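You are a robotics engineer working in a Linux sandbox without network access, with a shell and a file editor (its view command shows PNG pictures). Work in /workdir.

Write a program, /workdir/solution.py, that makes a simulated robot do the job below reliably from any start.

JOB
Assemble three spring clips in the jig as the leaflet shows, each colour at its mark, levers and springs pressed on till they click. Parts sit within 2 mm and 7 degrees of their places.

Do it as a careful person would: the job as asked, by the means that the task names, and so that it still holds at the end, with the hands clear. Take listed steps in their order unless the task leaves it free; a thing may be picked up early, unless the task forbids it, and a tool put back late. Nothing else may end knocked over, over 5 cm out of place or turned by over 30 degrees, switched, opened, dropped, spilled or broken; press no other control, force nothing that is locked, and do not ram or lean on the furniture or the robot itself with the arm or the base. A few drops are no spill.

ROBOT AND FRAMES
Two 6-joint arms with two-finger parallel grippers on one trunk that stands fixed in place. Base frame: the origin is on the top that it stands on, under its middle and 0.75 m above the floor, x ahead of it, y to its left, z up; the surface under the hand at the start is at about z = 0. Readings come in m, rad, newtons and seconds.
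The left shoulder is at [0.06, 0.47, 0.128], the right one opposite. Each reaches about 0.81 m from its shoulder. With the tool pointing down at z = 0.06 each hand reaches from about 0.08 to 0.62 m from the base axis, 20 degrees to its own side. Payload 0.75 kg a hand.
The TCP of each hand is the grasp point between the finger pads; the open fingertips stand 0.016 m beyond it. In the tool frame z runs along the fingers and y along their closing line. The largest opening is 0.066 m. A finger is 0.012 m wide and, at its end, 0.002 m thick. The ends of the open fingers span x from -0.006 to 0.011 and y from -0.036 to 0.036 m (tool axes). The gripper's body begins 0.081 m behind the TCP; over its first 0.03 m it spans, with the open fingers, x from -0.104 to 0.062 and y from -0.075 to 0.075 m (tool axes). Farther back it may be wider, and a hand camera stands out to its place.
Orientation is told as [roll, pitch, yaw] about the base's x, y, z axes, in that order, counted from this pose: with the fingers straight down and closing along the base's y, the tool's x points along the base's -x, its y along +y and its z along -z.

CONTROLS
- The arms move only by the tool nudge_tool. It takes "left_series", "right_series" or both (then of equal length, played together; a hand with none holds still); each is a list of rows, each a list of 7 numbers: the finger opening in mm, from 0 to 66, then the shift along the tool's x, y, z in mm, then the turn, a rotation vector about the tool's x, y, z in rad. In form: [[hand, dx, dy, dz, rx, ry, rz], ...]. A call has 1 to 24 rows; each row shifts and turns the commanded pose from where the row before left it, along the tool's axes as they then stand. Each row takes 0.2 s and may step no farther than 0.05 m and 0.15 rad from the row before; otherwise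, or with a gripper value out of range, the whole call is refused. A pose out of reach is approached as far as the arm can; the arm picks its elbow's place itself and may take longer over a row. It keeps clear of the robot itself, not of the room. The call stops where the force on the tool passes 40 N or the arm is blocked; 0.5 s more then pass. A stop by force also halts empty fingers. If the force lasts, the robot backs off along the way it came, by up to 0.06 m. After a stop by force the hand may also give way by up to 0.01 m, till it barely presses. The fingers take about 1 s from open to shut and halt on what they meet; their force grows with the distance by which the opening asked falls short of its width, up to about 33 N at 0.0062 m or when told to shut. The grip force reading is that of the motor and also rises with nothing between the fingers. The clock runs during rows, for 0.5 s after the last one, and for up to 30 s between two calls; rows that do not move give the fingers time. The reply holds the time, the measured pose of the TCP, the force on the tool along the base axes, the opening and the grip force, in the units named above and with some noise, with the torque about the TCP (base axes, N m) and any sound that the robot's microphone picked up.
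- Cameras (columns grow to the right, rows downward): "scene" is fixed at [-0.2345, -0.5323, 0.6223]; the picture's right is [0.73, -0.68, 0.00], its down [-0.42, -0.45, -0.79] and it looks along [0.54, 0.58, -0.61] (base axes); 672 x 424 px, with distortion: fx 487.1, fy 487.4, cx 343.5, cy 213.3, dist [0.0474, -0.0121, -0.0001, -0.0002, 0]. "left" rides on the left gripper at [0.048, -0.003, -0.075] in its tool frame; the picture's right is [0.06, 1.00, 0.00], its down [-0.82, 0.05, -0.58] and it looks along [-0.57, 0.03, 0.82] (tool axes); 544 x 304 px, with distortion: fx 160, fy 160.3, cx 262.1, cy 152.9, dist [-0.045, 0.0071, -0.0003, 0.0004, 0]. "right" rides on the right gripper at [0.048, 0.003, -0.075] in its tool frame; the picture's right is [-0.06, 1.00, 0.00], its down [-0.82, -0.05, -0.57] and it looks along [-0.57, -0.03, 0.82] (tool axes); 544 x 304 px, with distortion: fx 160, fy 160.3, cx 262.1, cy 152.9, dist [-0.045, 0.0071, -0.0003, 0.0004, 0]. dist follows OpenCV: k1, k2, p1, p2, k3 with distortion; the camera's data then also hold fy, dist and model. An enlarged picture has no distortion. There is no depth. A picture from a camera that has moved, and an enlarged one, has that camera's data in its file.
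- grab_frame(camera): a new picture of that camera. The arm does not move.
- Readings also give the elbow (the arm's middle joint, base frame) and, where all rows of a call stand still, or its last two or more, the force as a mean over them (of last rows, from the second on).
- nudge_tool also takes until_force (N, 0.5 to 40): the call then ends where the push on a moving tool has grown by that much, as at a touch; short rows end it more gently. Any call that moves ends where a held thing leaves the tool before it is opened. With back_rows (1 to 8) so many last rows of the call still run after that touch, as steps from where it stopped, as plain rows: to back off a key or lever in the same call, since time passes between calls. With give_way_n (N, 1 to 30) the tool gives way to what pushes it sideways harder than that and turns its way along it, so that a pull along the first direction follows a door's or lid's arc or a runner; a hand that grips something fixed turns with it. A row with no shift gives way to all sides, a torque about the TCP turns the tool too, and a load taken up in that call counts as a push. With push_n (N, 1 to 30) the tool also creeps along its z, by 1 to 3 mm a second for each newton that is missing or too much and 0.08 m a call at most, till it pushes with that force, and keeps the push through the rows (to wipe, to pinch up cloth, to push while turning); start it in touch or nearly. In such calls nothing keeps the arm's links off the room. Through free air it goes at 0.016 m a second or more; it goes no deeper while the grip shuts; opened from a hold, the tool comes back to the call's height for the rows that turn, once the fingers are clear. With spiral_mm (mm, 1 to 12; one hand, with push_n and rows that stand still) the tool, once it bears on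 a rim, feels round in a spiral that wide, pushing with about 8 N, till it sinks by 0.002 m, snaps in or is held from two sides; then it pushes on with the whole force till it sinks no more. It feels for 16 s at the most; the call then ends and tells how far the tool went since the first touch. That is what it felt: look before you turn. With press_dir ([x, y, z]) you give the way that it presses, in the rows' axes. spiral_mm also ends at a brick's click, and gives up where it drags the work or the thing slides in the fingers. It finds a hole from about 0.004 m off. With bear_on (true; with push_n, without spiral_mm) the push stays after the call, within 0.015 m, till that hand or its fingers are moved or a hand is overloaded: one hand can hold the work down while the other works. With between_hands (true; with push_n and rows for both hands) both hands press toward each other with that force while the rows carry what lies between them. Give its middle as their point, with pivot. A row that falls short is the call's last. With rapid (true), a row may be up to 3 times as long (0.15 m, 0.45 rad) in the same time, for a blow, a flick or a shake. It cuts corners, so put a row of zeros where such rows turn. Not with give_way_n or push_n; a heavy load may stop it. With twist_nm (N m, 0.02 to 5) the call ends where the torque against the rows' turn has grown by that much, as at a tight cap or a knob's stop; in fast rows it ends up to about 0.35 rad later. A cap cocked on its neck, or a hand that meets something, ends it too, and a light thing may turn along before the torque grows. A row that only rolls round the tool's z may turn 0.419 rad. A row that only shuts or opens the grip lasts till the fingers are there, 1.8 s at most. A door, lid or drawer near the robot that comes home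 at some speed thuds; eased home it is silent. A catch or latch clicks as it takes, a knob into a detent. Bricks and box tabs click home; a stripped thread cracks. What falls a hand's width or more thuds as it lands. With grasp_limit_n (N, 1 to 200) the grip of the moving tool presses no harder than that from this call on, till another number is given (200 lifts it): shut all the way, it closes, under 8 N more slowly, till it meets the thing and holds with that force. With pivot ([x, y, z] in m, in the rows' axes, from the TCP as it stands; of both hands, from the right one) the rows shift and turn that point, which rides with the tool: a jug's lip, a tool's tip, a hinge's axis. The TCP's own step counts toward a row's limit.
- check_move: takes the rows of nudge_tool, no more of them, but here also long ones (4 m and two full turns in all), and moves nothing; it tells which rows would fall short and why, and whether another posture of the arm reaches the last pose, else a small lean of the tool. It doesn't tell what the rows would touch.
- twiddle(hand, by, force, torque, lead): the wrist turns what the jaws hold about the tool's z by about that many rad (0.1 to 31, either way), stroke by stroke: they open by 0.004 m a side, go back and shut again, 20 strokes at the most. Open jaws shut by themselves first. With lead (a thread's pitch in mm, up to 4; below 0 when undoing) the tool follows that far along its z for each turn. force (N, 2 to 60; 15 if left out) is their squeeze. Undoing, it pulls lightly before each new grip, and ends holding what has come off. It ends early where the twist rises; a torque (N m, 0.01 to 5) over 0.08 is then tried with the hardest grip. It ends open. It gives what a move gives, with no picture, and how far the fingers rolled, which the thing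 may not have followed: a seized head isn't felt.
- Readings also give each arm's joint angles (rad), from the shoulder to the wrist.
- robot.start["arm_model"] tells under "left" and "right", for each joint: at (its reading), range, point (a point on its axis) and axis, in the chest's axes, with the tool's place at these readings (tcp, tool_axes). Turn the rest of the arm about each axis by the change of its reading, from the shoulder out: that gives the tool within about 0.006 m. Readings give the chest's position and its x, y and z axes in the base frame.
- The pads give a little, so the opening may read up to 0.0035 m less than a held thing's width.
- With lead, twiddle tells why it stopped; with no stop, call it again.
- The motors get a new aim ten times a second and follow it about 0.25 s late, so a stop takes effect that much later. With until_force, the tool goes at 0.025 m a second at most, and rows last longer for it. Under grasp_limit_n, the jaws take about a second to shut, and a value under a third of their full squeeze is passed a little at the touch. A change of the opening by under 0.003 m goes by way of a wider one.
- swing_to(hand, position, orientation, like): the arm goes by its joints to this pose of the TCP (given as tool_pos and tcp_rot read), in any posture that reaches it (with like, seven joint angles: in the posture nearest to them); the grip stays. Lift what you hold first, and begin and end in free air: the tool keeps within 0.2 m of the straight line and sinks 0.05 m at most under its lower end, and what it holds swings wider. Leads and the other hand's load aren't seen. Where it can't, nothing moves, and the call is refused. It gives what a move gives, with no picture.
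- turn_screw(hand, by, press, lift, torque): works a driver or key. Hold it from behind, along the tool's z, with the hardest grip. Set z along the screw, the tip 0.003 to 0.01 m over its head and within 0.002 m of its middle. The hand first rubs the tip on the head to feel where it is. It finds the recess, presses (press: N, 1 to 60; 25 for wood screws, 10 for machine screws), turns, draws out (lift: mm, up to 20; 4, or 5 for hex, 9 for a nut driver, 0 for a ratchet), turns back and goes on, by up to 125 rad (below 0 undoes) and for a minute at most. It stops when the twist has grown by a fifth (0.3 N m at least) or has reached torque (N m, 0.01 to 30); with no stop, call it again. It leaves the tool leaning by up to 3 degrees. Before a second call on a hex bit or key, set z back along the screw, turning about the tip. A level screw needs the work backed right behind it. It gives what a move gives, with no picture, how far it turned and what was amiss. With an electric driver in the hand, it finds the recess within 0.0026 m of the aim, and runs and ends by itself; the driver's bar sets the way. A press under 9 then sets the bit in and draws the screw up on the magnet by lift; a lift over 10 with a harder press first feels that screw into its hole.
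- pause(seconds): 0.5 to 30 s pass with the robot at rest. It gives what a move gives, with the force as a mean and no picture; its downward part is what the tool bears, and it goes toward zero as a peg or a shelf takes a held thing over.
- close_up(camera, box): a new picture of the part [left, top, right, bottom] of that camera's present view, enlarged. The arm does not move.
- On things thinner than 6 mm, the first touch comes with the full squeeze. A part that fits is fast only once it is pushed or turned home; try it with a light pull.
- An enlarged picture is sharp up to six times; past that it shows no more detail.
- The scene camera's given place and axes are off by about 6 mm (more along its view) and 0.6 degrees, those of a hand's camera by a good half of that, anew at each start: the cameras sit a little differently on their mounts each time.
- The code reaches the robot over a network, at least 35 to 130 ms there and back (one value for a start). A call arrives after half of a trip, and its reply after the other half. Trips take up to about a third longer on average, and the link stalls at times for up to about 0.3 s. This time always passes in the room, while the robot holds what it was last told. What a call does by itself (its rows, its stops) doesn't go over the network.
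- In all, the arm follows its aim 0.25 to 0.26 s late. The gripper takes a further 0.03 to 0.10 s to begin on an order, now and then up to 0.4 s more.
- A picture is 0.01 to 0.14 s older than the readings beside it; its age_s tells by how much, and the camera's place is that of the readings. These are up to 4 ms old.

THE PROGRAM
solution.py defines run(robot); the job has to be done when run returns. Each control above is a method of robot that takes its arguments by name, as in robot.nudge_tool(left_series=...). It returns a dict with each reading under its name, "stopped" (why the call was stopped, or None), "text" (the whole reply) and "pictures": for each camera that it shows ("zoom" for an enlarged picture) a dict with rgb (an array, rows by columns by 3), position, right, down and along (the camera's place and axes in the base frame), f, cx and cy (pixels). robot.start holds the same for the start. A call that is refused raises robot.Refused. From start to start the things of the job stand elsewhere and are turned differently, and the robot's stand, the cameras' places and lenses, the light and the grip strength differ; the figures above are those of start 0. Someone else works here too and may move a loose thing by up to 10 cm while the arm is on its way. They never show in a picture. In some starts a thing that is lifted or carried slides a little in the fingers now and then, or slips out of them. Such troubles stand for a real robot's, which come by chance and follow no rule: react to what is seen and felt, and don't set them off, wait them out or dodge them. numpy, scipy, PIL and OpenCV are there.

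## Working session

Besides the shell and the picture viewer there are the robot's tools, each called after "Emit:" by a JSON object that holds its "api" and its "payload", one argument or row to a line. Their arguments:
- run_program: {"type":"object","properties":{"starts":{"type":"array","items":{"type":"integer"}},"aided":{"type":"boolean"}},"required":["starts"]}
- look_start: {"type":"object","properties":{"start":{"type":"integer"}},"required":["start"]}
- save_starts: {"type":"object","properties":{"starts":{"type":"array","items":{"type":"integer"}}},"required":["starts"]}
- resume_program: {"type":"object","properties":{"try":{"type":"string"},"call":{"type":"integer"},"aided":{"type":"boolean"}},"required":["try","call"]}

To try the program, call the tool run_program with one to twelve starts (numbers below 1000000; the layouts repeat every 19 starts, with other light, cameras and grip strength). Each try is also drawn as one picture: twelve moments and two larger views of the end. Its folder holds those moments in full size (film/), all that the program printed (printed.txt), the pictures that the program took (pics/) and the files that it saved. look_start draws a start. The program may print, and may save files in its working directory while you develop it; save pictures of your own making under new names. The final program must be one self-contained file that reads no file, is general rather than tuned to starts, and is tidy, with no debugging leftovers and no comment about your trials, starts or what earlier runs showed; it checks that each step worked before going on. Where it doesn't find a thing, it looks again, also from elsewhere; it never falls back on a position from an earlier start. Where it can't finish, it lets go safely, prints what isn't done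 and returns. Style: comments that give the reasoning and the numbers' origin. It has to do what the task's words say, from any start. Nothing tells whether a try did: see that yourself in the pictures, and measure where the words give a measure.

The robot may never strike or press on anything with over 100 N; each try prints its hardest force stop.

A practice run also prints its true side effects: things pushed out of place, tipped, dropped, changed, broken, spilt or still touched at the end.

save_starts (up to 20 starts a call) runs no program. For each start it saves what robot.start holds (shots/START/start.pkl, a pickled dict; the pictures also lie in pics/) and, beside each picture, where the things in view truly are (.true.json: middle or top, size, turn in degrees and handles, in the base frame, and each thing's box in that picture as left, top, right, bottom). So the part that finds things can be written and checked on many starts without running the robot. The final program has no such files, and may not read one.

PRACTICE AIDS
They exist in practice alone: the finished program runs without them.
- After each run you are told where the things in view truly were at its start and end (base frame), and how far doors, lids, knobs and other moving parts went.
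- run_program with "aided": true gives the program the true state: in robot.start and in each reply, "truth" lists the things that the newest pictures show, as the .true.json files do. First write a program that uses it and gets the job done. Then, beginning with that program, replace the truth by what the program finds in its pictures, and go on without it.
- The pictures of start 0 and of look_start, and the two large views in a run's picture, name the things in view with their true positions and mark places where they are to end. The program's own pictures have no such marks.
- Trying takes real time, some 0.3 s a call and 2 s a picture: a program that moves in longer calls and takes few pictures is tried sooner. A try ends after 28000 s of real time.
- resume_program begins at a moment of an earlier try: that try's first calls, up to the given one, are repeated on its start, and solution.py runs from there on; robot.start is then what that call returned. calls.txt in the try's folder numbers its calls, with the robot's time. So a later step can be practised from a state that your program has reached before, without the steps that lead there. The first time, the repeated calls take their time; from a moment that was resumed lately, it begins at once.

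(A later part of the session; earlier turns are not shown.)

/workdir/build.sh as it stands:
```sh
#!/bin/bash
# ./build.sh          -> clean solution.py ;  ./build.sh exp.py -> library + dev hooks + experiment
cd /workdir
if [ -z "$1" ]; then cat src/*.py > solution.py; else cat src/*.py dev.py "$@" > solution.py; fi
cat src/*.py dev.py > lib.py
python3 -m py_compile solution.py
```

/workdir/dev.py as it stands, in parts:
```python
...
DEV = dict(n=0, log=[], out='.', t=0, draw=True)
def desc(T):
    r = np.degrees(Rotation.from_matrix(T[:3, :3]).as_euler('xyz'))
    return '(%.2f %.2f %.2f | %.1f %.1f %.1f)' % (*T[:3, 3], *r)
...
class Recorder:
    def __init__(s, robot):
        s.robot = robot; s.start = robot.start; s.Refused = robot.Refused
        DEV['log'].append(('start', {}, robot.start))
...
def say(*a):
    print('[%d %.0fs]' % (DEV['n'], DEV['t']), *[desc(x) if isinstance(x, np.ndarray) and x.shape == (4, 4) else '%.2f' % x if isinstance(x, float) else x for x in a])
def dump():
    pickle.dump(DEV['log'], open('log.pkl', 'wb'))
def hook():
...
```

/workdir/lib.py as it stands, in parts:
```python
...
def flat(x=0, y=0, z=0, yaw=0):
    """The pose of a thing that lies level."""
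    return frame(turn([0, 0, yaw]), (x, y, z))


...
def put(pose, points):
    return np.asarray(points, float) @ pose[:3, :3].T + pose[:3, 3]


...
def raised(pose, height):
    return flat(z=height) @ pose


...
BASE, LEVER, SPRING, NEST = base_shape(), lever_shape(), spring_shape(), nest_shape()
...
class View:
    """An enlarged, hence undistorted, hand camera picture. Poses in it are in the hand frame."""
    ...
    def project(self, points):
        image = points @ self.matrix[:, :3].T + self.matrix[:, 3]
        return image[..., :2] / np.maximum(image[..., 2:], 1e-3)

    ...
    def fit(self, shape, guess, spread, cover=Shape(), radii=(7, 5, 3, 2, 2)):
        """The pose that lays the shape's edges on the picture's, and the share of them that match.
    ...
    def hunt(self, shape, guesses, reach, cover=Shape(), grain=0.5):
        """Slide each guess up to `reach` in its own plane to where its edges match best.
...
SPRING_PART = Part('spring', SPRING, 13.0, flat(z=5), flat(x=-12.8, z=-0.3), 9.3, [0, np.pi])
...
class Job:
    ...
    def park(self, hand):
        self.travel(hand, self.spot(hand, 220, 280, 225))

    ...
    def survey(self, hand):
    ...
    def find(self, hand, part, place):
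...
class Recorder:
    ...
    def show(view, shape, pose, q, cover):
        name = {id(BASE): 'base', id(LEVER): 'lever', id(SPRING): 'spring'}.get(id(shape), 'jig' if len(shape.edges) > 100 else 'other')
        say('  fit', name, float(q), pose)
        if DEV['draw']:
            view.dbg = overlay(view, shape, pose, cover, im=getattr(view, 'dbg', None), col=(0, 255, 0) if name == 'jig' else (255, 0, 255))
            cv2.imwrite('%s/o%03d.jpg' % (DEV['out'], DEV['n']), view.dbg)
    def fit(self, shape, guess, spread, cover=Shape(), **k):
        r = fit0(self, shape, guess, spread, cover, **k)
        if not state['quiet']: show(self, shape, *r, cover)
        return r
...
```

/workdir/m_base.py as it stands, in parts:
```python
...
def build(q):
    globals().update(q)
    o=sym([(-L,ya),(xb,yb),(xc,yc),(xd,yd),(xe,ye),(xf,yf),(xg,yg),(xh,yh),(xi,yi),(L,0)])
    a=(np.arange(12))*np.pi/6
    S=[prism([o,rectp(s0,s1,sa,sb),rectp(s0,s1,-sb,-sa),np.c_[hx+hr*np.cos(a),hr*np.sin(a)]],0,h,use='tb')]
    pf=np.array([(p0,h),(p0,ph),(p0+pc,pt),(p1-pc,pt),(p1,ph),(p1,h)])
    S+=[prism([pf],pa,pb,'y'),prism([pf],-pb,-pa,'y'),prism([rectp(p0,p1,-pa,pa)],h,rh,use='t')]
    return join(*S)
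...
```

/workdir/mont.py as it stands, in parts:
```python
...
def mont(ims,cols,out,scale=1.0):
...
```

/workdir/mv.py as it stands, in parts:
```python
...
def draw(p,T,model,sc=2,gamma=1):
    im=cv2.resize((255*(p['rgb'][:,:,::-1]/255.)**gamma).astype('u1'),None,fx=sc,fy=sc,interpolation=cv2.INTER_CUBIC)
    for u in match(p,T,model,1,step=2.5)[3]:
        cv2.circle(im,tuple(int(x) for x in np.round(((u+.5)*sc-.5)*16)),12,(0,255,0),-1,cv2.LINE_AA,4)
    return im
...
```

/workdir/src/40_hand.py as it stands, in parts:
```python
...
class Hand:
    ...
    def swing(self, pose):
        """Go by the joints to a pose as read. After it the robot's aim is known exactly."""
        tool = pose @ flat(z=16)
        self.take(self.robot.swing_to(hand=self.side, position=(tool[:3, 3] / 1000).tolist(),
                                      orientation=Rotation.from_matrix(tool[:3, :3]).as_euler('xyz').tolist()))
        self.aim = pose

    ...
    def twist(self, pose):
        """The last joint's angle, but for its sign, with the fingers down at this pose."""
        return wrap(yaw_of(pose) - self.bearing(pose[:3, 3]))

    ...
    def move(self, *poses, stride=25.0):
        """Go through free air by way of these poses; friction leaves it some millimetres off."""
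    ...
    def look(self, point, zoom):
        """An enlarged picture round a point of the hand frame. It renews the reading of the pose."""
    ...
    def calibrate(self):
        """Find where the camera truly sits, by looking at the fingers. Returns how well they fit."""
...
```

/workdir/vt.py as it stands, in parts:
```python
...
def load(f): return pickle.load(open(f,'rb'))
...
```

```bash
cd /workdir && ls runs/005_start18/ | head -80; cat m_spr.py; cat mv.py; cat mont.py
```

```text
base0f.pkl
base0f.png
base0z.pkl
base0z.png
base1f.pkl
base1f.png
base1z.pkl
base1z.png
base2f.pkl
base2f.png
base2z.pkl
base2z.png
base3f.pkl
base3f.png
base3z.pkl
base3z.png
base4f.pkl
base4f.png
base4z.pkl
base4z.png
base5f.pkl
base5f.png
base5z.pkl
base5z.png
calls.txt
film
film.png
jig0f.pkl
jig0f.png
jig0z.pkl
jig0z.png
jig1f.pkl
jig1f.png
jig1z.pkl
jig1z.png
jig2f.pkl
jig2f.png
jig2z.pkl
jig2z.png
jig3f.pkl
jig3f.png
jig3z.pkl
jig3z.png
jig4f.pkl
jig4f.png
jig4z.pkl
jig4z.png
jig5f.pkl
jig5f.png
jig5z.pkl
jig5z.png
jig6f.pkl
jig6f.png
jig6z.pkl
jig6z.png
lev0f.pkl
lev0f.png
lev0z.pkl
lev0z.png
lev1f.pkl
lev1f.png
lev1z.pkl
lev1z.png
lev2f.pkl
lev2f.png
lev2z.pkl
lev2z.png
lev3f.pkl
lev3f.png
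lev3z.pkl
lev3z.png
pics
printed.txt
solution.py
spr0f.pkl
spr0f.png
spr0z.pkl
spr0z.png
spr1f.pkl
spr1f.png
from mv import *
from mont import mont
R='runs/005_start18/'
par=dict(w=3.75,H=11.3,y0=6.2,y1=6.0,z1=1.5,y2=6.6,z2=7.8,y3=6.2,z3=9.4,y4=4.8,z4=10.4,y5=2.3,z5=11.1,t=0.7,wx=1.8,wy=2.2)
def build(q):
    globals().update(q)
    h=np.array([(y0,0),(y1,z1),(y2,z2),(y3,z3),(y4,z4),(y5,z5),(0,H)]); o=np.vstack([h,h[-2::-1]*[-1,1]])
    d=np.gradient(o,axis=0); d[1:-1]=(lambda e:e[1:]+e[:-1])(np.diff(o,axis=0)/np.linalg.norm(np.diff(o,axis=0),axis=1)[:,None]); d/=np.linalg.norm(d,axis=1)[:,None]
    i=o+t*np.c_[-d[:,1],d[:,0]]
    f,e=prism([np.vstack([o,i[::-1]])],-w,w,'x',use='tb')
    for s in(-1,1):
        e.append((np.array([-w,s*y0,0]),np.array([w,s*y0,0])))
        e.append((np.array([-wx,s*wy,z5+.1]),np.array([wx,s*wy,z5+.1])))
        e.append((np.array([s*wx,-wy,z5+.1]),np.array([s*wx,0,H+.02])));e.append((np.array([s*wx,wy,z5+.1]),np.array([s*wx,0,H+.02])))
    return f,e
if __name__=='__main__':
    mont([cv2.resize(cv2.imread(R+f'spr{i}z.png')[y:y+150,x:x+150],None,fx=5,fy=5,interpolation=cv2.INTER_CUBIC) for i,x,y in[(2,200,30),(3,180,30)]],2,'v/b.png')
# offline multi-view parametric edge fitter
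from vt import *
from scipy.optimize import least_squares
from scipy.ndimage import map_coordinates, gaussian_filter
def sym(h):
    h=[tuple(p) for p in h]
    o=[(x,-y) for x,y in h if y!=0][::-1]
    return np.array(h+o,float)
def rectp(x0,x1,y0,y1): return np.array([(x0,y0),(x1,y0),(x1,y1),(x0,y1)],float)
def prism(loops,a,b,axis='z',use='tbv',off=(0,0,0)):
    """returns faces (list of list of loops 3D) and edges"""
    def up(L,h):
        P=np.c_[L,np.full(len(L),h)]
        return {'z':P,'x':P[:,[2,0,1]],'y':P[:,[0,2,1]]}[axis]+off
    faces=[[up(L,a) for L in loops],[up(L,b) for L in loops]]; edges=[]
    for L in loops:
        A,B=up(L,a),up(L,b); n=len(L)
        for i in range(n):
            j=(i+1)%n
            faces.append([np.array([A[i],A[j],B[j],B[i]])])
            if 't' in use: edges.append((B[i],B[j]))
            if 'b' in use: edges.append((A[i],A[j]))
            if 'v' in use: edges.append((A[i],B[i]))
    return faces,edges
def join(*s): return sum((x[0] for x in s),[]),sum((x[1] for x in s),[])
def visible(faces,X,C,eps=0.08):
    D=C-X; D/=np.linalg.norm(D,axis=1)[:,None]; vis=np.ones(len(X),bool)
    for loops in faces:
        L=loops[0]; n=np.cross(L,np.roll(L,-1,0)).sum(0); nn=np.linalg.norm(n)
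        if nn<1e-9: continue
        n/=nn; den=D@n; den[abs(den)<1e-9]=1e-9; t=((L[0]-X)@n)/den
        m=np.flatnonzero(vis&(t>eps))
        if not len(m): continue
        H=X[m]+D[m]*t[m,None]; ax=[i for i in range(3) if i!=np.argmax(abs(n))]
        x,y=H[:,ax[0],None],H[:,ax[1],None]
        A=np.vstack(loops)[:,ax]; B=np.vstack([np.roll(l,-1,0) for l in loops])[:,ax]
        dy=B[:,1]-A[:,1]; dy[dy==0]=1e-12
        c=((A[:,1]>y)!=(B[:,1]>y))&(x<A[:,0]+(y-A[:,1])/dy*(B[:,0]-A[:,0]))
        vis[m[c.sum(1)%2==1]]=False
    return vis
def v2T(v):
    T=np.eye(4); T[:3,:3]=Rot.from_rotvec(v[:3]).as_matrix(); T[:3,3]=v[3:]; return T
def T2v(T): return np.r_[Rot.from_matrix(T[:3,:3]).as_rotvec(),T[:3,3]]
def pr(p,T,X):
    P=X@T[:3,:3].T+T[:3,3]; return P[:,:2]/P[:,2:]*p['f']+[p['cx'],p['cy']]
def pnp(p,X,uv,T0):
    X=np.array(X,float); uv=np.array(uv,float); v0=T2v(T0)
    r=least_squares(lambda v:np.r_[(pr(p,v2T(v),X)-uv).ravel(),Rot.from_matrix(v2T(v)[:3,:3]@T0[:3,:3].T).as_rotvec()*10],v0); return v2T(r.x)
def match(p,T,model,rad,step=3.0,gamma=1,thr=2.0):
    faces,edges=model; E=np.array(edges)
    a,b=pr(p,T,E[:,0]),pr(p,T,E[:,1]); ln=np.linalg.norm(b-a,axis=1)
    idx=[];ts=[]
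    for i,l in enumerate(ln):
        n=int((l-4)//step)
        if 0<n<2000: idx+=[i]*n; ts+=list((2+(np.arange(n)+.5)/n*(l-4))/l)
    idx=np.array(idx);ts=np.array(ts)
    X=E[idx,0]+(E[idx,1]-E[idx,0])*ts[:,None]; uv=pr(p,T,X); H,W=p['rgb'].shape[:2]
    ok=(uv[:,0]>rad+3)&(uv[:,0]<W-rad-4)&(uv[:,1]>rad+3)&(uv[:,1]<H-rad-4)
    idx,X,uv=idx[ok],X[ok],uv[ok]
    ok=visible(faces,X,np.linalg.inv(T)[:3,3]); idx,X,uv=idx[ok],X[ok],uv[ok]
    d=(b-a)[idx]/ln[idx,None]; nr=np.c_[-d[:,1],d[:,0]]
    s=np.arange(-rad-1,rad+1.01,0.25)
    if '_im' not in p: p['_im']=gaussian_filter(255*(p['rgb']/255.)**gamma,(0.7,0.7,0))
    im=p['_im']; prof=0
    for o in (-2,-1,0,1,2):
        Q=uv[:,None]+nr[:,None]*s[None,:,None]+d[:,None]*o
        prof=prof+np.stack([map_coordinates(im[...,c],[Q[...,1],Q[...,0]],order=1) for c in range(3)],-1)/5
    g=np.linalg.norm(prof[:,4:]-prof[:,:-4],axis=2); s=s[2:-2]
    pk=(g[:,1:-1]>=g[:,:-2])&(g[:,1:-1]>g[:,2:]); sc=np.where(pk,g[:,1:-1]*np.exp(-.5*(s[1:-1]/rad)**2*2),0)
    k=sc.argmax(1)+1; r=np.arange(len(k)); g0,g1,g2=g[r,k-1],g[r,k],g[r,k+1]
    off=s[k]+0.25*0.5*(g0-g2)/np.minimum(g0-2*g1+g2,-1e-9)
    ok=(sc.max(1)>thr)
    return idx[ok],(uv+nr*off[:,None])[ok],np.minimum(g1[ok]/10,1)**.5,uv
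def resid(p,T,E,m):
    a,b=pr(p,T,E[m[0],0]),pr(p,T,E[m[0],1]); d=b-a; d/=np.linalg.norm(d,axis=1)[:,None]+1e-12
    q=m[1]-a; return (q[:,1]*d[:,0]-q[:,0]*d[:,1])*m[2]
def fit(build,par,free,views,Ts,rads,gamma=1,prior=0.5,thr=2.0,extra=None):
    par=dict(par); par0=dict(par); Ts=list(Ts)
    for rad in rads:
        model=build(par); ms=[match(p,T,model,rad,gamma=gamma,thr=thr) for p,T in zip(views,Ts)]
        nf=len(free); cache={}
        def f(x):
            key=x[:nf].tobytes()
            if key not in cache:
                q=dict(par); q.update(zip(free,x[:nf])); cache[key]=np.array(build(q)[1])
            E=cache[key]
            TT=[T@v2T(x[nf+6*i:nf+6*i+6]) for i,T in enumerate(Ts)]
            return np.concatenate([resid(p,T,E,m) for p,T,m in zip(views,TT,ms)]+[(x[:nf]-[par0[k] for k in free])*prior]+([extra(TT)] if extra else []))
        r=least_squares(f,np.r_[[par[k] for k in free],np.zeros(6*len(Ts))],loss='cauchy',f_scale=max(0.35,rad/6),x_scale='jac',max_nfev=12)
        par.update(zip(free,r.x[:nf])); Ts=[T@v2T(r.x[nf+6*i:nf+6*i+6]) for i,T in enumerate(Ts)]
    E=np.array(build(par)[1])
    print('med res',[round(float(np.median(abs(resid(p,T,E,m)/m[2]))),2) for p,T,m in zip(views,Ts,ms)])
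    return par,Ts
def draw(p,T,model,sc=2,gamma=1):
    im=cv2.resize((255*(p['rgb'][:,:,::-1]/255.)**gamma).astype('u1'),None,fx=sc,fy=sc,interpolation=cv2.INTER_CUBIC)
    for u in match(p,T,model,1,step=2.5)[3]:
        cv2.circle(im,tuple(int(x) for x in np.round(((u+.5)*sc-.5)*16)),12,(0,255,0),-1,cv2.LINE_AA,4)
    return im
def show(par): print(', '.join(f'{k}={v:.2f}' for k,v in par.items()))
import sys,cv2,numpy as np
def mont(ims,cols,out,scale=1.0):
    ims=[cv2.imread(i) if isinstance(i,str) else i for i in ims]
    ims=[cv2.resize(i,None,fx=scale,fy=scale,interpolation=cv2.INTER_CUBIC if scale>1 else cv2.INTER_AREA) for i in ims]
    h=max(i.shape[0] for i in ims); w=max(i.shape[1] for i in ims)
    rows=(len(ims)+cols-1)//cols
    M=np.zeros((rows*h,cols*w,3),np.uint8)
    for k,i in enumerate(ims):
        if i.ndim==2: i=cv2.cvtColor(i,cv2.COLOR_GRAY2BGR)
        M[k//cols*h:k//cols*h+i.shape[0],k%cols*w:k%cols*w+i.shape[1]]=i
    cv2.imwrite(out,M)
if __name__=='__main__':
    mont(sys.argv[4:],int(sys.argv[1]),sys.argv[3],float(sys.argv[2]))
```

```bash
cd /workdir && cat > exp.py <<'EOF'
def run(robot):
    robot=Recorder(robot); hook(); out=[]
    try:
        J=Job(robot); L,R=J.hands
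        for H in J.hands: H.swing(raised(H.read,5))
        J.park(L); J.park(R); say('cal',R.calibrate()); J.survey(R)
        sp=[t for t in robot.start['truth'] if 'spring' in t['name']]; say(sp[0])
        t=min(sp,key=lambda t:norm(np.array(t['middle'][:2])-(.28,-.2)))
        place=np.array(t['middle'][:2])*1e3
        place=min((np.array(p) for kk,*p in J.seen if kk=='spring'),key=lambda p:norm(p-place))
        pose=J.find(R,SPRING_PART,place); say('found',pose,t)
        pose=min((pose@flat(yaw=a) for a in (0,np.pi)),key=lambda p:abs(R.twist(p)))
        R.opening=50
        def shot():
            v=R.look(put(inv(R.pose),put(pose,(0,0,5))),6); out.append(dict(p=DEV['log'][-1][2]['pictures']['zoom'],mount=R.mount,pose=R.pose,spring=pose,gap=R.gap))
            cv2.imwrite('s%d.png'%len(out),v.rgb[:,:,::-1])
        for a,x,z in((0,0,15),(0,30,8),(.7,20,8),(1.57,0,15),(1.57,30,8),(-.7,20,8),(0,-30,15)):
            R.move(raised(R.pose,15),pose@flat(yaw=a)@flat(x=-x,z=z+15),pose@flat(yaw=a)@flat(x=-x,z=z+8)); shot()
        R.move(raised(R.pose,15)); pickle.dump(out,open('views.pkl','wb'))
    finally: dump()
EOF
./build.sh exp.py
```

```text
(no output)
```

Emit:
{"api": "run_program", "payload": {
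  "starts": [5,18],
  "aided": true
}}

```text
start 5: the program crashed; ended at 14 s after 12 calls; force stops 0; side effects: none; picture: runs/020_start5/film.png
truly, at the start (base frame, m): large clip base middle [0.321, 0.269, 0.021], turned -27.0 degrees; large clip base middle [0.298, 0.227, 0.021], turned 148.0 degrees; large clip base middle [0.28, 0.181, 0.021], turned -31.0 degrees; red clip lever middle [0.154, -0.196, 0.017], turned -23.0 degrees; large clip spring middle [0.348, 0.043, 0.006], turned -169.0 degrees; yellow clip lever middle [0.125, -0.237, 0.017], turned -17.0 degrees; large clip spring middle [0.347, -0.149, 0.006], turned -64.0 degrees; blue clip lever middle [0.16, -0.148, 0.017], turned 162.0 degrees; large clip spring middle [0.3, -0.177, 0.006], turned -85.0 degrees; ribbed parts board middle [0.3, 0.225, 0.008], turned -119.0 degrees; leaflet middle [0.544, -0.014, 0.133], turned -80.0 degrees; ribbed parts board middle [0.146, -0.194, 0.008], turned -110.0 degrees; brass thumb nut middle [0.245, 0.45, 0.009], turned 90.0 degrees; brass thumb nut middle [0.18, 0.45, 0.009], turned 90.0 degrees; thick black washer middle [0.41, 0.463, 0.016], turned -90.0 degrees; copper sprue bush middle [0.41, 0.515, 0.019], turned -90.0 degrees
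truly, at the end (base frame, m): large clip base middle [0.321, 0.269, 0.021], turned -27.0 degrees; large clip base middle [0.298, 0.227, 0.021], turned 148.0 degrees; large clip base middle [0.28, 0.181, 0.021], turned -31.0 degrees; red clip lever middle [0.154, -0.196, 0.017], turned -23.0 degrees; large clip spring middle [0.348, 0.043, 0.006], turned -169.0 degrees; yellow clip lever middle [0.125, -0.237, 0.017], turned -17.0 degrees; large clip spring middle [0.347, -0.149, 0.006], turned -64.0 degrees; blue clip lever middle [0.16, -0.148, 0.017], turned 162.0 degrees; large clip spring middle [0.3, -0.177, 0.006], turned -85.0 degrees; ribbed parts board middle [0.3, 0.225, 0.008], turned -119.0 degrees; leaflet middle [0.544, -0.014, 0.133], turned -80.0 degrees; brass thumb nut middle [0.245, 0.45, 0.009], turned 90.0 degrees; brass thumb nut middle [0.18, 0.45, 0.009], turned 90.0 degrees; ribbed parts board middle [0.146, -0.194, 0.008], turned -110.0 degrees; brass core insert middle [0.25, 0.525, 0.008], turned -80.0 degrees; black core insert middle [0.18, 0.525, 0.008], turned -87.0 degrees
[6 7s]   fit other 0.91 (7.16 0.67 -4.45 | 0.0 0.2 -0.1)
[6 7s]   fit other 0.91 (7.16 0.67 -4.45 | 0.0 0.2 -0.1)
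[6 7s]   fit other 0.91 (7.16 0.67 -4.45 | 0.0 0.2 -0.1)
[6 7s] cal 0.91
[8 10s]   fit jig 0.85 (76.20 113.28 -204.10 | -1.0 -1.3 -3.0)
[8 10s]   fit jig 0.19 (-3.11 117.46 -202.11 | 1.3 -3.3 176.9)
[12 14s] {'name': 'large clip spring', 'centre': [0.348, 0.043, 0.006], 'size': [0.008, 0.013, 0.011], 'yaw': -169.0, 'tilt': 0, 'foot_top_z': [0.0, 0.011]}
Traceback (most recent call last):
  File "solution.py", line 910, in run
    t=min(sp,key=lambda t:norm(np.array(t['middle'][:2])-(.28,-.2)))
  File "solution.py", line 910, in <lambda>
    t=min(sp,key=lambda t:norm(np.array(t['middle'][:2])-(.28,-.2)))
                                        ~^^^^^^^^^^
KeyError: 'middle'

start 18: the program crashed; ended at 14 s after 12 calls; force stops 0; side effects: none; picture: runs/020_start18/film.png
truly, at the start (base frame, m): large clip base middle [0.321, 0.198, 0.021], turned 10.0 degrees; large clip base middle [0.327, 0.15, 0.021], turned -175.0 degrees; large clip base middle [0.339, 0.103, 0.021], turned 6.0 degrees; red clip lever middle [0.187, -0.271, 0.017], turned -14.0 degrees; large clip spring middle [0.185, 0.315, 0.006], turned 73.0 degrees; yellow clip lever middle [0.165, -0.316, 0.017], turned -8.0 degrees; large clip spring middle [0.386, -0.049, 0.006], turned 135.0 degrees; blue clip lever middle [0.187, -0.222, 0.017], turned 171.0 degrees; large clip spring middle [0.367, -0.099, 0.006], turned -98.0 degrees; ribbed parts board middle [0.329, 0.15, 0.008], turned -82.0 degrees; leaflet middle [0.53, -0.071, 0.133], turned -93.0 degrees; thick black washer middle [0.41, 0.463, 0.016], turned -90.0 degrees; brass thumb nut middle [0.245, 0.45, 0.009], turned 90.0 degrees; ribbed parts board middle [0.179, -0.27, 0.008], turned -101.0 degrees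; brass thumb nut middle [0.18, 0.45, 0.009], turned 90.0 degrees; copper sprue bush middle [0.41, 0.515, 0.019], turned -90.0 degrees
truly, at the end (base frame, m): large clip base middle [0.321, 0.198, 0.021], turned 10.0 degrees; large clip base middle [0.327, 0.15, 0.021], turned -175.0 degrees; large clip base middle [0.339, 0.103, 0.021], turned 6.0 degrees; red clip lever middle [0.187, -0.271, 0.017], turned -14.0 degrees; yellow clip lever middle [0.165, -0.316, 0.017], turned -8.0 degrees; large clip spring middle [0.386, -0.049, 0.006], turned 135.0 degrees; blue clip lever middle [0.187, -0.222, 0.017], turned 171.0 degrees; large clip spring middle [0.367, -0.099, 0.006], turned -98.0 degrees; leaflet middle [0.53, -0.071, 0.133], turned -93.0 degrees; brass thumb nut middle [0.245, 0.45, 0.009], turned 90.0 degrees; ribbed parts board middle [0.329, 0.15, 0.008], turned -82.0 degrees; brass thumb nut middle [0.18, 0.45, 0.009], turned 90.0 degrees; ribbed parts board middle [0.179, -0.27, 0.008], turned -101.0 degrees; black core insert middle [0.18, 0.525, 0.008], turned -87.0 degrees; brass core insert middle [0.25, 0.525, 0.008], turned -80.0 degrees; thick black washer middle [0.41, 0.463, 0.016], turned -90.0 degrees
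[6 8s]   fit other 0.88 (2.51 -1.50 -3.06 | -0.0 0.1 0.3)
[6 8s]   fit other 0.88 (2.50 -1.50 -3.06 | 0.0 0.1 0.3)
[6 8s]   fit other 0.88 (2.51 -1.50 -3.07 | 0.0 0.1 0.3)
[6 8s] cal 0.88
[8 10s]   fit jig 0.84 (87.37 127.63 -196.71 | -0.1 -4.9 -1.2)
[8 10s]   fit jig 0.20 (8.65 129.54 -201.18 | -0.1 -0.0 178.9)
[12 14s] {'name': 'large clip spring', 'centre': [0.185, 0.315, 0.006], 'size': [0.008, 0.013, 0.011], 'yaw': 73.0, 'tilt': 0, 'foot_top_z': [0.0, 0.011]}
Traceback (most recent call last):
  File "solution.py", line 910, in run
    t=min(sp,key=lambda t:norm(np.array(t['middle'][:2])-(.28,-.2)))
  File "solution.py", line 910, in <lambda>
    t=min(sp,key=lambda t:norm(np.array(t['middle'][:2])-(.28,-.2)))
                                        ~^^^^^^^^^^
KeyError: 'middle'
```

```bash
cd /workdir && sed -i "s/t\['middle'\]/t['centre']/g" exp.py && python3 - <<'EOF'
d=open('/workdir/dev.py').read()
d=d.replace("""    print('[%d %.0fs]' % (DEV['n'], DEV['t']), *[desc(x) if isinstance(x, np.ndarray) and x.shape == (4, 4) else '%.2f' % x if isinstance(x, float) else x for x in a])""",
"""    print('[%d %.0fs]' % (DEV['n'], DEV['t']), *[desc(x) if isinstance(x, np.ndarray) and x.shape == (4, 4) else '%.2f' % x if isinstance(x, float) else x for x in a], file=DEV.get('file'), flush=True)""")
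d=d.replace("""        s.robot = robot; s.start""","""        if not isinstance(robot, Replay): DEV['file'] = open('say.txt', 'w')
        s.robot = robot; s.start""")
open('/workdir/dev.py','w').write(d)
EOF
./build.sh exp.py
```

```text
(no output)
```

Emit:
{"api": "run_program", "payload": {
  "starts": [5,18],
  "aided": true
}}

```text
start 5: the program ran to its end; ended at 40 s after 30 calls; force stops 0; side effects: none; picture: runs/021_start5/film.png
truly, at the start (base frame, m): large clip base middle [0.321, 0.269, 0.021], turned -27.0 degrees; large clip base middle [0.298, 0.227, 0.021], turned 148.0 degrees; large clip base middle [0.28, 0.181, 0.021], turned -31.0 degrees; red clip lever middle [0.154, -0.196, 0.017], turned -23.0 degrees; large clip spring middle [0.348, 0.043, 0.006], turned -169.0 degrees; yellow clip lever middle [0.125, -0.237, 0.017], turned -17.0 degrees; large clip spring middle [0.347, -0.149, 0.006], turned -64.0 degrees; blue clip lever middle [0.16, -0.148, 0.017], turned 162.0 degrees; large clip spring middle [0.3, -0.177, 0.006], turned -85.0 degrees; ribbed parts board middle [0.3, 0.225, 0.008], turned -119.0 degrees; leaflet middle [0.544, -0.014, 0.133], turned -80.0 degrees; ribbed parts board middle [0.146, -0.194, 0.008], turned -110.0 degrees; brass thumb nut middle [0.245, 0.45, 0.009], turned 90.0 degrees; brass thumb nut middle [0.18, 0.45, 0.009], turned 90.0 degrees; thick black washer middle [0.41, 0.463, 0.016], turned -90.0 degrees; copper sprue bush middle [0.41, 0.515, 0.019], turned -90.0 degrees
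truly, at the end (base frame, m): large clip base middle [0.321, 0.269, 0.021], turned -27.0 degrees; large clip base middle [0.298, 0.227, 0.021], turned 148.0 degrees; large clip base middle [0.28, 0.181, 0.021], turned -31.0 degrees; red clip lever middle [0.154, -0.196, 0.017], turned -23.0 degrees; large clip spring middle [0.348, 0.043, 0.006], turned -169.0 degrees; yellow clip lever middle [0.125, -0.237, 0.017], turned -17.0 degrees; large clip spring middle [0.347, -0.149, 0.006], turned -64.0 degrees; blue clip lever middle [0.16, -0.148, 0.017], turned 162.0 degrees; large clip spring middle [0.3, -0.177, 0.006], turned -85.0 degrees; ribbed parts board middle [0.146, -0.194, 0.008], turned -110.0 degrees; ribbed parts board middle [0.3, 0.225, 0.008], turned -119.0 degrees; brass thumb nut middle [0.245, 0.45, 0.009], turned 90.0 degrees; leaflet middle [0.544, -0.014, 0.133], turned -80.0 degrees; brass thumb nut middle [0.18, 0.45, 0.009], turned 90.0 degrees; brass core insert middle [0.25, 0.525, 0.008], turned -80.0 degrees; black core insert middle [0.18, 0.525, 0.008], turned -87.0 degrees
[ WARN:0@22.997] global loadsave.cpp:1063 imwrite_ Unsupported depth image for selected encoder is fallbacked to CV_8U.

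start 18: the program ran to its end; ended at 40 s after 30 calls; force stops 0; side effects: none; picture: runs/021_start18/film.png
truly, at the start (base frame, m): large clip base middle [0.321, 0.198, 0.021], turned 10.0 degrees; large clip base middle [0.327, 0.15, 0.021], turned -175.0 degrees; large clip base middle [0.339, 0.103, 0.021], turned 6.0 degrees; red clip lever middle [0.187, -0.271, 0.017], turned -14.0 degrees; large clip spring middle [0.185, 0.315, 0.006], turned 73.0 degrees; yellow clip lever middle [0.165, -0.316, 0.017], turned -8.0 degrees; large clip spring middle [0.386, -0.049, 0.006], turned 135.0 degrees; blue clip lever middle [0.187, -0.222, 0.017], turned 171.0 degrees; large clip spring middle [0.367, -0.099, 0.006], turned -98.0 degrees; ribbed parts board middle [0.329, 0.15, 0.008], turned -82.0 degrees; leaflet middle [0.53, -0.071, 0.133], turned -93.0 degrees; thick black washer middle [0.41, 0.463, 0.016], turned -90.0 degrees; brass thumb nut middle [0.245, 0.45, 0.009], turned 90.0 degrees; ribbed parts board middle [0.179, -0.27, 0.008], turned -101.0 degrees; brass thumb nut middle [0.18, 0.45, 0.009], turned 90.0 degrees; copper sprue bush middle [0.41, 0.515, 0.019], turned -90.0 degrees
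truly, at the end (base frame, m): large clip base middle [0.321, 0.198, 0.021], turned 10.0 degrees; large clip base middle [0.327, 0.15, 0.021], turned -175.0 degrees; large clip base middle [0.339, 0.103, 0.021], turned 6.0 degrees; red clip lever middle [0.187, -0.271, 0.017], turned -14.0 degrees; yellow clip lever middle [0.165, -0.316, 0.017], turned -8.0 degrees; large clip spring middle [0.386, -0.049, 0.006], turned 135.0 degrees; blue clip lever middle [0.187, -0.222, 0.017], turned 171.0 degrees; large clip spring middle [0.367, -0.099, 0.006], turned -98.0 degrees; leaflet middle [0.53, -0.071, 0.133], turned -93.0 degrees; ribbed parts board middle [0.329, 0.15, 0.008], turned -82.0 degrees; ribbed parts board middle [0.179, -0.27, 0.008], turned -101.0 degrees; brass thumb nut middle [0.245, 0.45, 0.009], turned 90.0 degrees; brass thumb nut middle [0.18, 0.45, 0.009], turned 90.0 degrees; black core insert middle [0.18, 0.525, 0.008], turned -87.0 degrees; brass core insert middle [0.25, 0.525, 0.008], turned -80.0 degrees; thick black washer middle [0.41, 0.463, 0.016], turned -90.0 degrees
[ WARN:0@21.823] global loadsave.cpp:1063 imwrite_ Unsupported depth image for selected encoder is fallbacked to CV_8U.
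```

```bash
cd /workdir && tail -n 3 runs/021_start*/say.txt; cat > t_spr.py <<'EOF'
from lib import *
from mont import mont
ims=[]
for run in('021_start5','021_start18'):
    for o in pickle.load(open(f'runs/{run}/views.pkl','rb')):
        v=View(o['p'],o['mount']); u=v.project(put(inv(o['pose']),put(o['spring'],(0,0,5)))).astype(int)
        u=np.clip(u,90,v.size-90)
        ims.append(cv2.resize(o['p']['rgb'][u[1]-90:u[1]+90,u[0]-90:u[0]+90,::-1],None,fx=2,fy=2,interpolation=cv2.INTER_CUBIC))
mont(ims,5,'v/m.png')
EOF
python3 t_spr.py
```

```text
==> runs/021_start18/say.txt <==
[12 14s] {'name': 'large clip spring', 'centre': [0.185, 0.315, 0.006], 'size': [0.008, 0.013, 0.011], 'yaw': 73.0, 'tilt': 0, 'foot_top_z': [0.0, 0.011]}
[14 17s]   fit spring 0.80 (-1.58 5.86 -93.56 | -0.1 -1.2 82.0)
[14 17s] found (373.05 -93.47 4.21 | 0.0 0.0 81.3) {'name': 'large clip spring', 'centre': [0.367, -0.099, 0.006], 'size': [0.008, 0.013, 0.011], 'yaw': -98.0, 'tilt': 0, 'foot_top_z': [0.0, 0.011]}

==> runs/021_start5/say.txt <==
[12 14s] {'name': 'large clip spring', 'centre': [0.348, 0.043, 0.006], 'size': [0.008, 0.013, 0.011], 'yaw': -169.0, 'tilt': 0, 'foot_top_z': [0.0, 0.011]}
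[14 16s]   fit spring 0.82 (0.64 2.31 -100.78 | 0.2 -0.1 92.2)
[14 16s] found (304.85 -178.66 4.61 | 0.0 0.0 91.7) {'name': 'large clip spring', 'centre': [0.3, -0.177, 0.006], 'size': [0.008, 0.013, 0.011], 'yaw': -85.0, 'tilt': 0, 'foot_top_z': [0.0, 0.011]}
```

View /workdir/v/m.png

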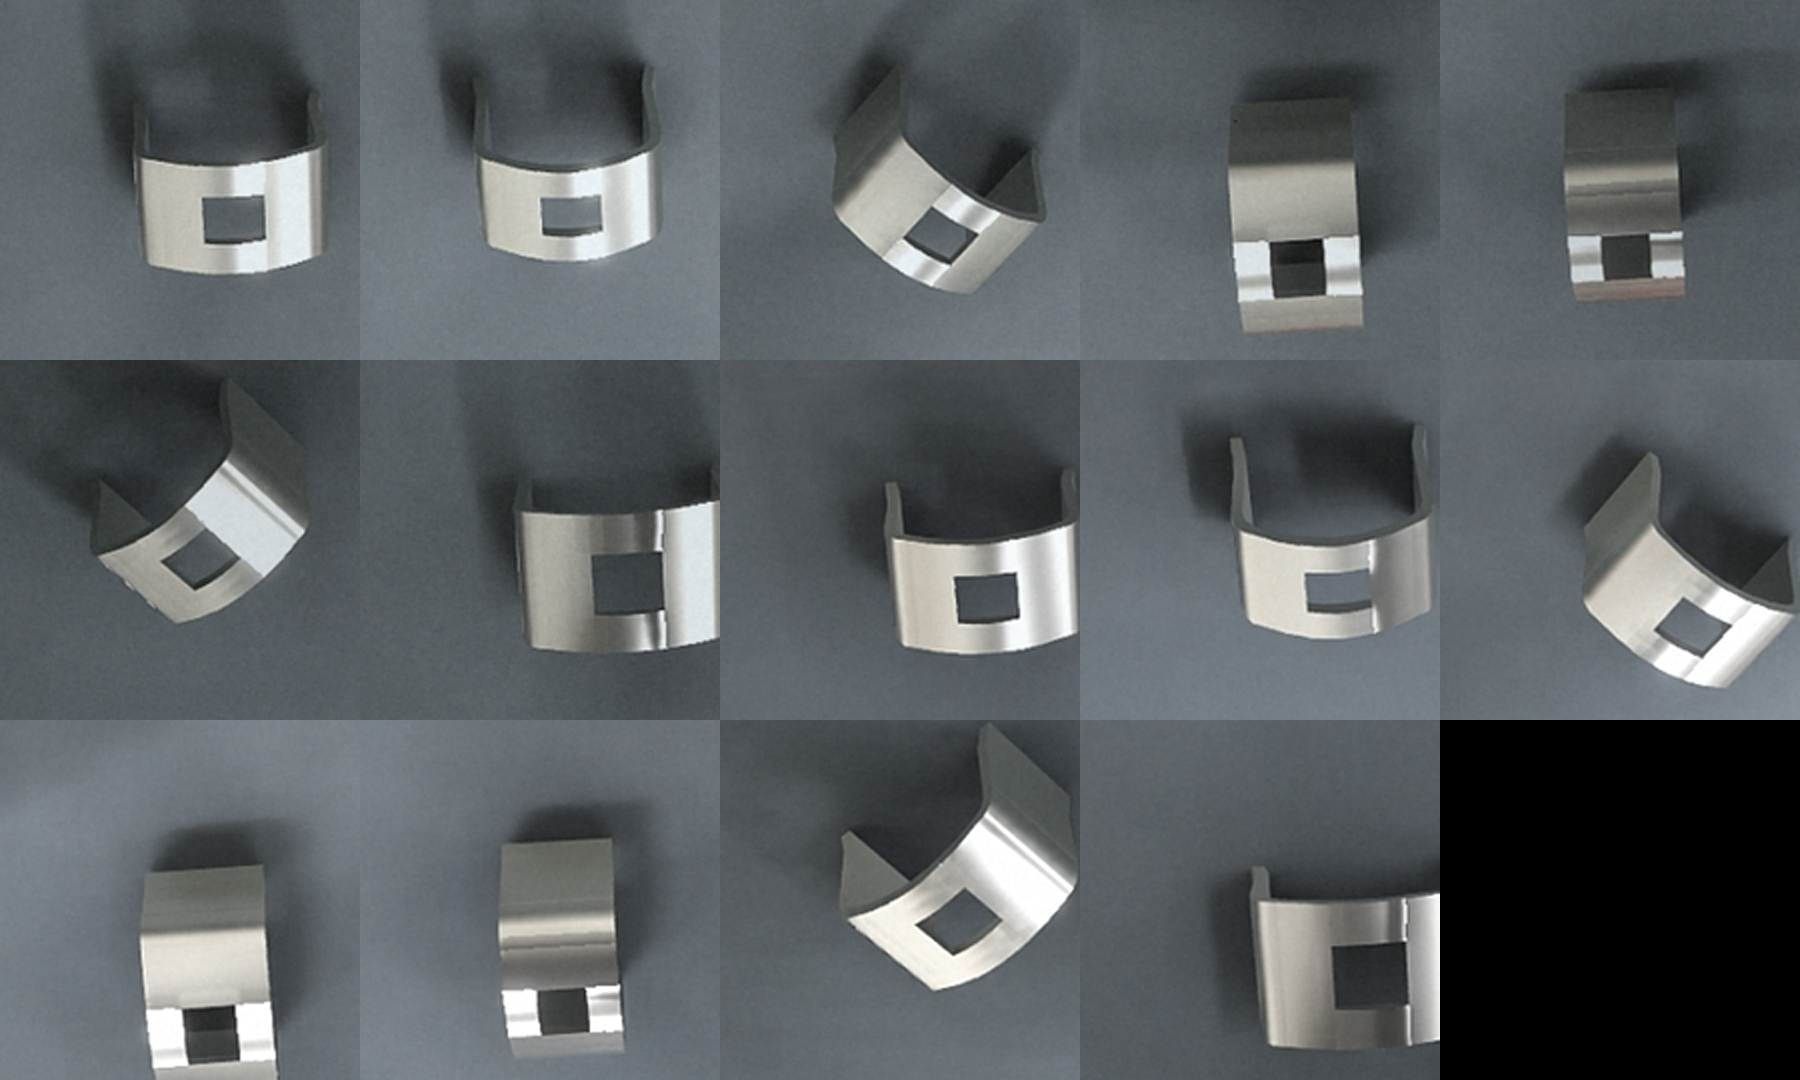

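```bash
cd /workdir && cat > t_spr.py <<'EOF'
import lib, pickle, cv2, numpy as np, m_spr, mv
from lib import inv,flat,put,View,SPRING,desc
from mont import mont
views=[];Ts=[];Hp=[]
for run in('021_start5','021_start18'):
    for o in pickle.load(open(f'runs/{run}/views.pkl','rb')):
        v=View(o['p'],o['mount']); g=inv(o['pose'])@o['spring']
        gs=v.hunt(SPRING,[g@flat(z=z) for z in(0,-3,3,-6,6)],10)
        T,q=max((v.fit(SPRING,x,(3,3,4,.03,.03,.1)) for x in gs[:3]),key=lambda r:r[1])
        print(round(q,2),desc(o['pose']@T)); views.append(o['p']); Ts.append(inv(o['mount'])@T); Hp.append(o['pose']@o['mount'])
par=dict(m_spr.par); free=[k for k in par if k!='y2']
par,Ts=mv.fit(m_spr.build,par,free,views,Ts,(5,4,3,2.5,2,2),prior=1.0)
mv.show(par)
for H,T in zip(Hp,Ts): print(desc(H@T))
ims=[]
for p,T in zip(views,Ts):
    im=mv.draw(p,T,m_spr.build(par)); u=(mv.pr(p,T,np.array([[0,0,6.]]))[0]*2).astype(int); u=np.clip(u,180,np.array(im.shape[1::-1])-180)
    ims.append(im[u[1]-180:u[1]+180,u[0]-180:u[0]+180])
mont(ims,5,'v/m.png')
EOF
python3 t_spr.py
```

```text
0.52 (301.66 -175.71 -1.32 | -1.2 -1.9 92.2)
0.52 (303.47 -172.85 -4.28 | -2.5 -1.1 89.3)
0.64 (300.97 -177.89 0.97 | 2.2 -0.8 89.5)
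0.76 (300.64 -180.66 2.50 | 0.8 -0.1 91.6)
0.74 (300.98 -178.77 2.63 | 2.3 -0.2 91.7)
0.61 (303.78 -178.17 1.39 | -0.5 -2.0 92.8)
0.66 (300.60 -177.43 2.37 | -1.0 0.1 90.8)
0.52 (368.86 -88.59 -0.83 | -1.9 -1.6 79.5)
0.53 (369.16 -88.47 -1.52 | -0.6 -1.2 85.1)
0.6 (366.76 -90.87 0.64 | -0.8 -1.5 79.8)
0.75 (365.59 -93.36 2.21 | 0.8 -0.7 80.4)
0.8 (365.83 -93.03 1.34 | 1.5 -0.6 80.3)
0.59 (370.62 -91.35 1.33 | -1.0 -1.1 82.6)
0.64 (368.32 -89.15 1.30 | 0.2 -1.5 80.9)
med res [0.11, 0.16, 0.08, 0.16, 0.15, 0.08, 0.15, 0.16, 0.27, 0.1, 0.17, 0.16, 0.09, 0.16]
w=4.04, H=12.16, y0=6.34, y1=6.35, z1=4.00, y2=6.60, z2=8.82, y3=6.06, z3=9.87, y4=4.99, z4=10.63, y5=2.67, z5=11.69, t=-0.00, wx=1.76, wy=2.10
(301.94 -172.80 -7.31 | -2.6 -2.1 90.5)
(303.07 -173.68 -4.32 | -0.9 -0.4 91.1)
(298.57 -174.80 -5.00 | -0.3 -0.3 91.5)
(296.93 -180.41 -5.26 | -0.0 -0.5 91.4)
(295.25 -178.58 -4.92 | 1.5 -0.5 91.4)
(306.21 -175.04 -4.89 | 0.1 -0.6 91.4)
(300.10 -175.08 -5.94 | -0.5 -0.4 91.3)
(369.82 -85.43 -7.50 | -2.9 -2.4 80.0)
(370.27 -85.74 -5.22 | -2.7 -0.7 79.4)
(365.09 -87.85 -4.85 | -0.5 -0.1 81.2)
(362.11 -92.30 -5.42 | 0.0 -0.8 80.6)
(360.59 -91.67 -5.79 | 0.8 -0.9 80.2)
(373.68 -88.61 -4.83 | -0.1 -0.2 81.2)
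(368.42 -87.59 -5.85 | -0.6 -0.4 81.0)
```

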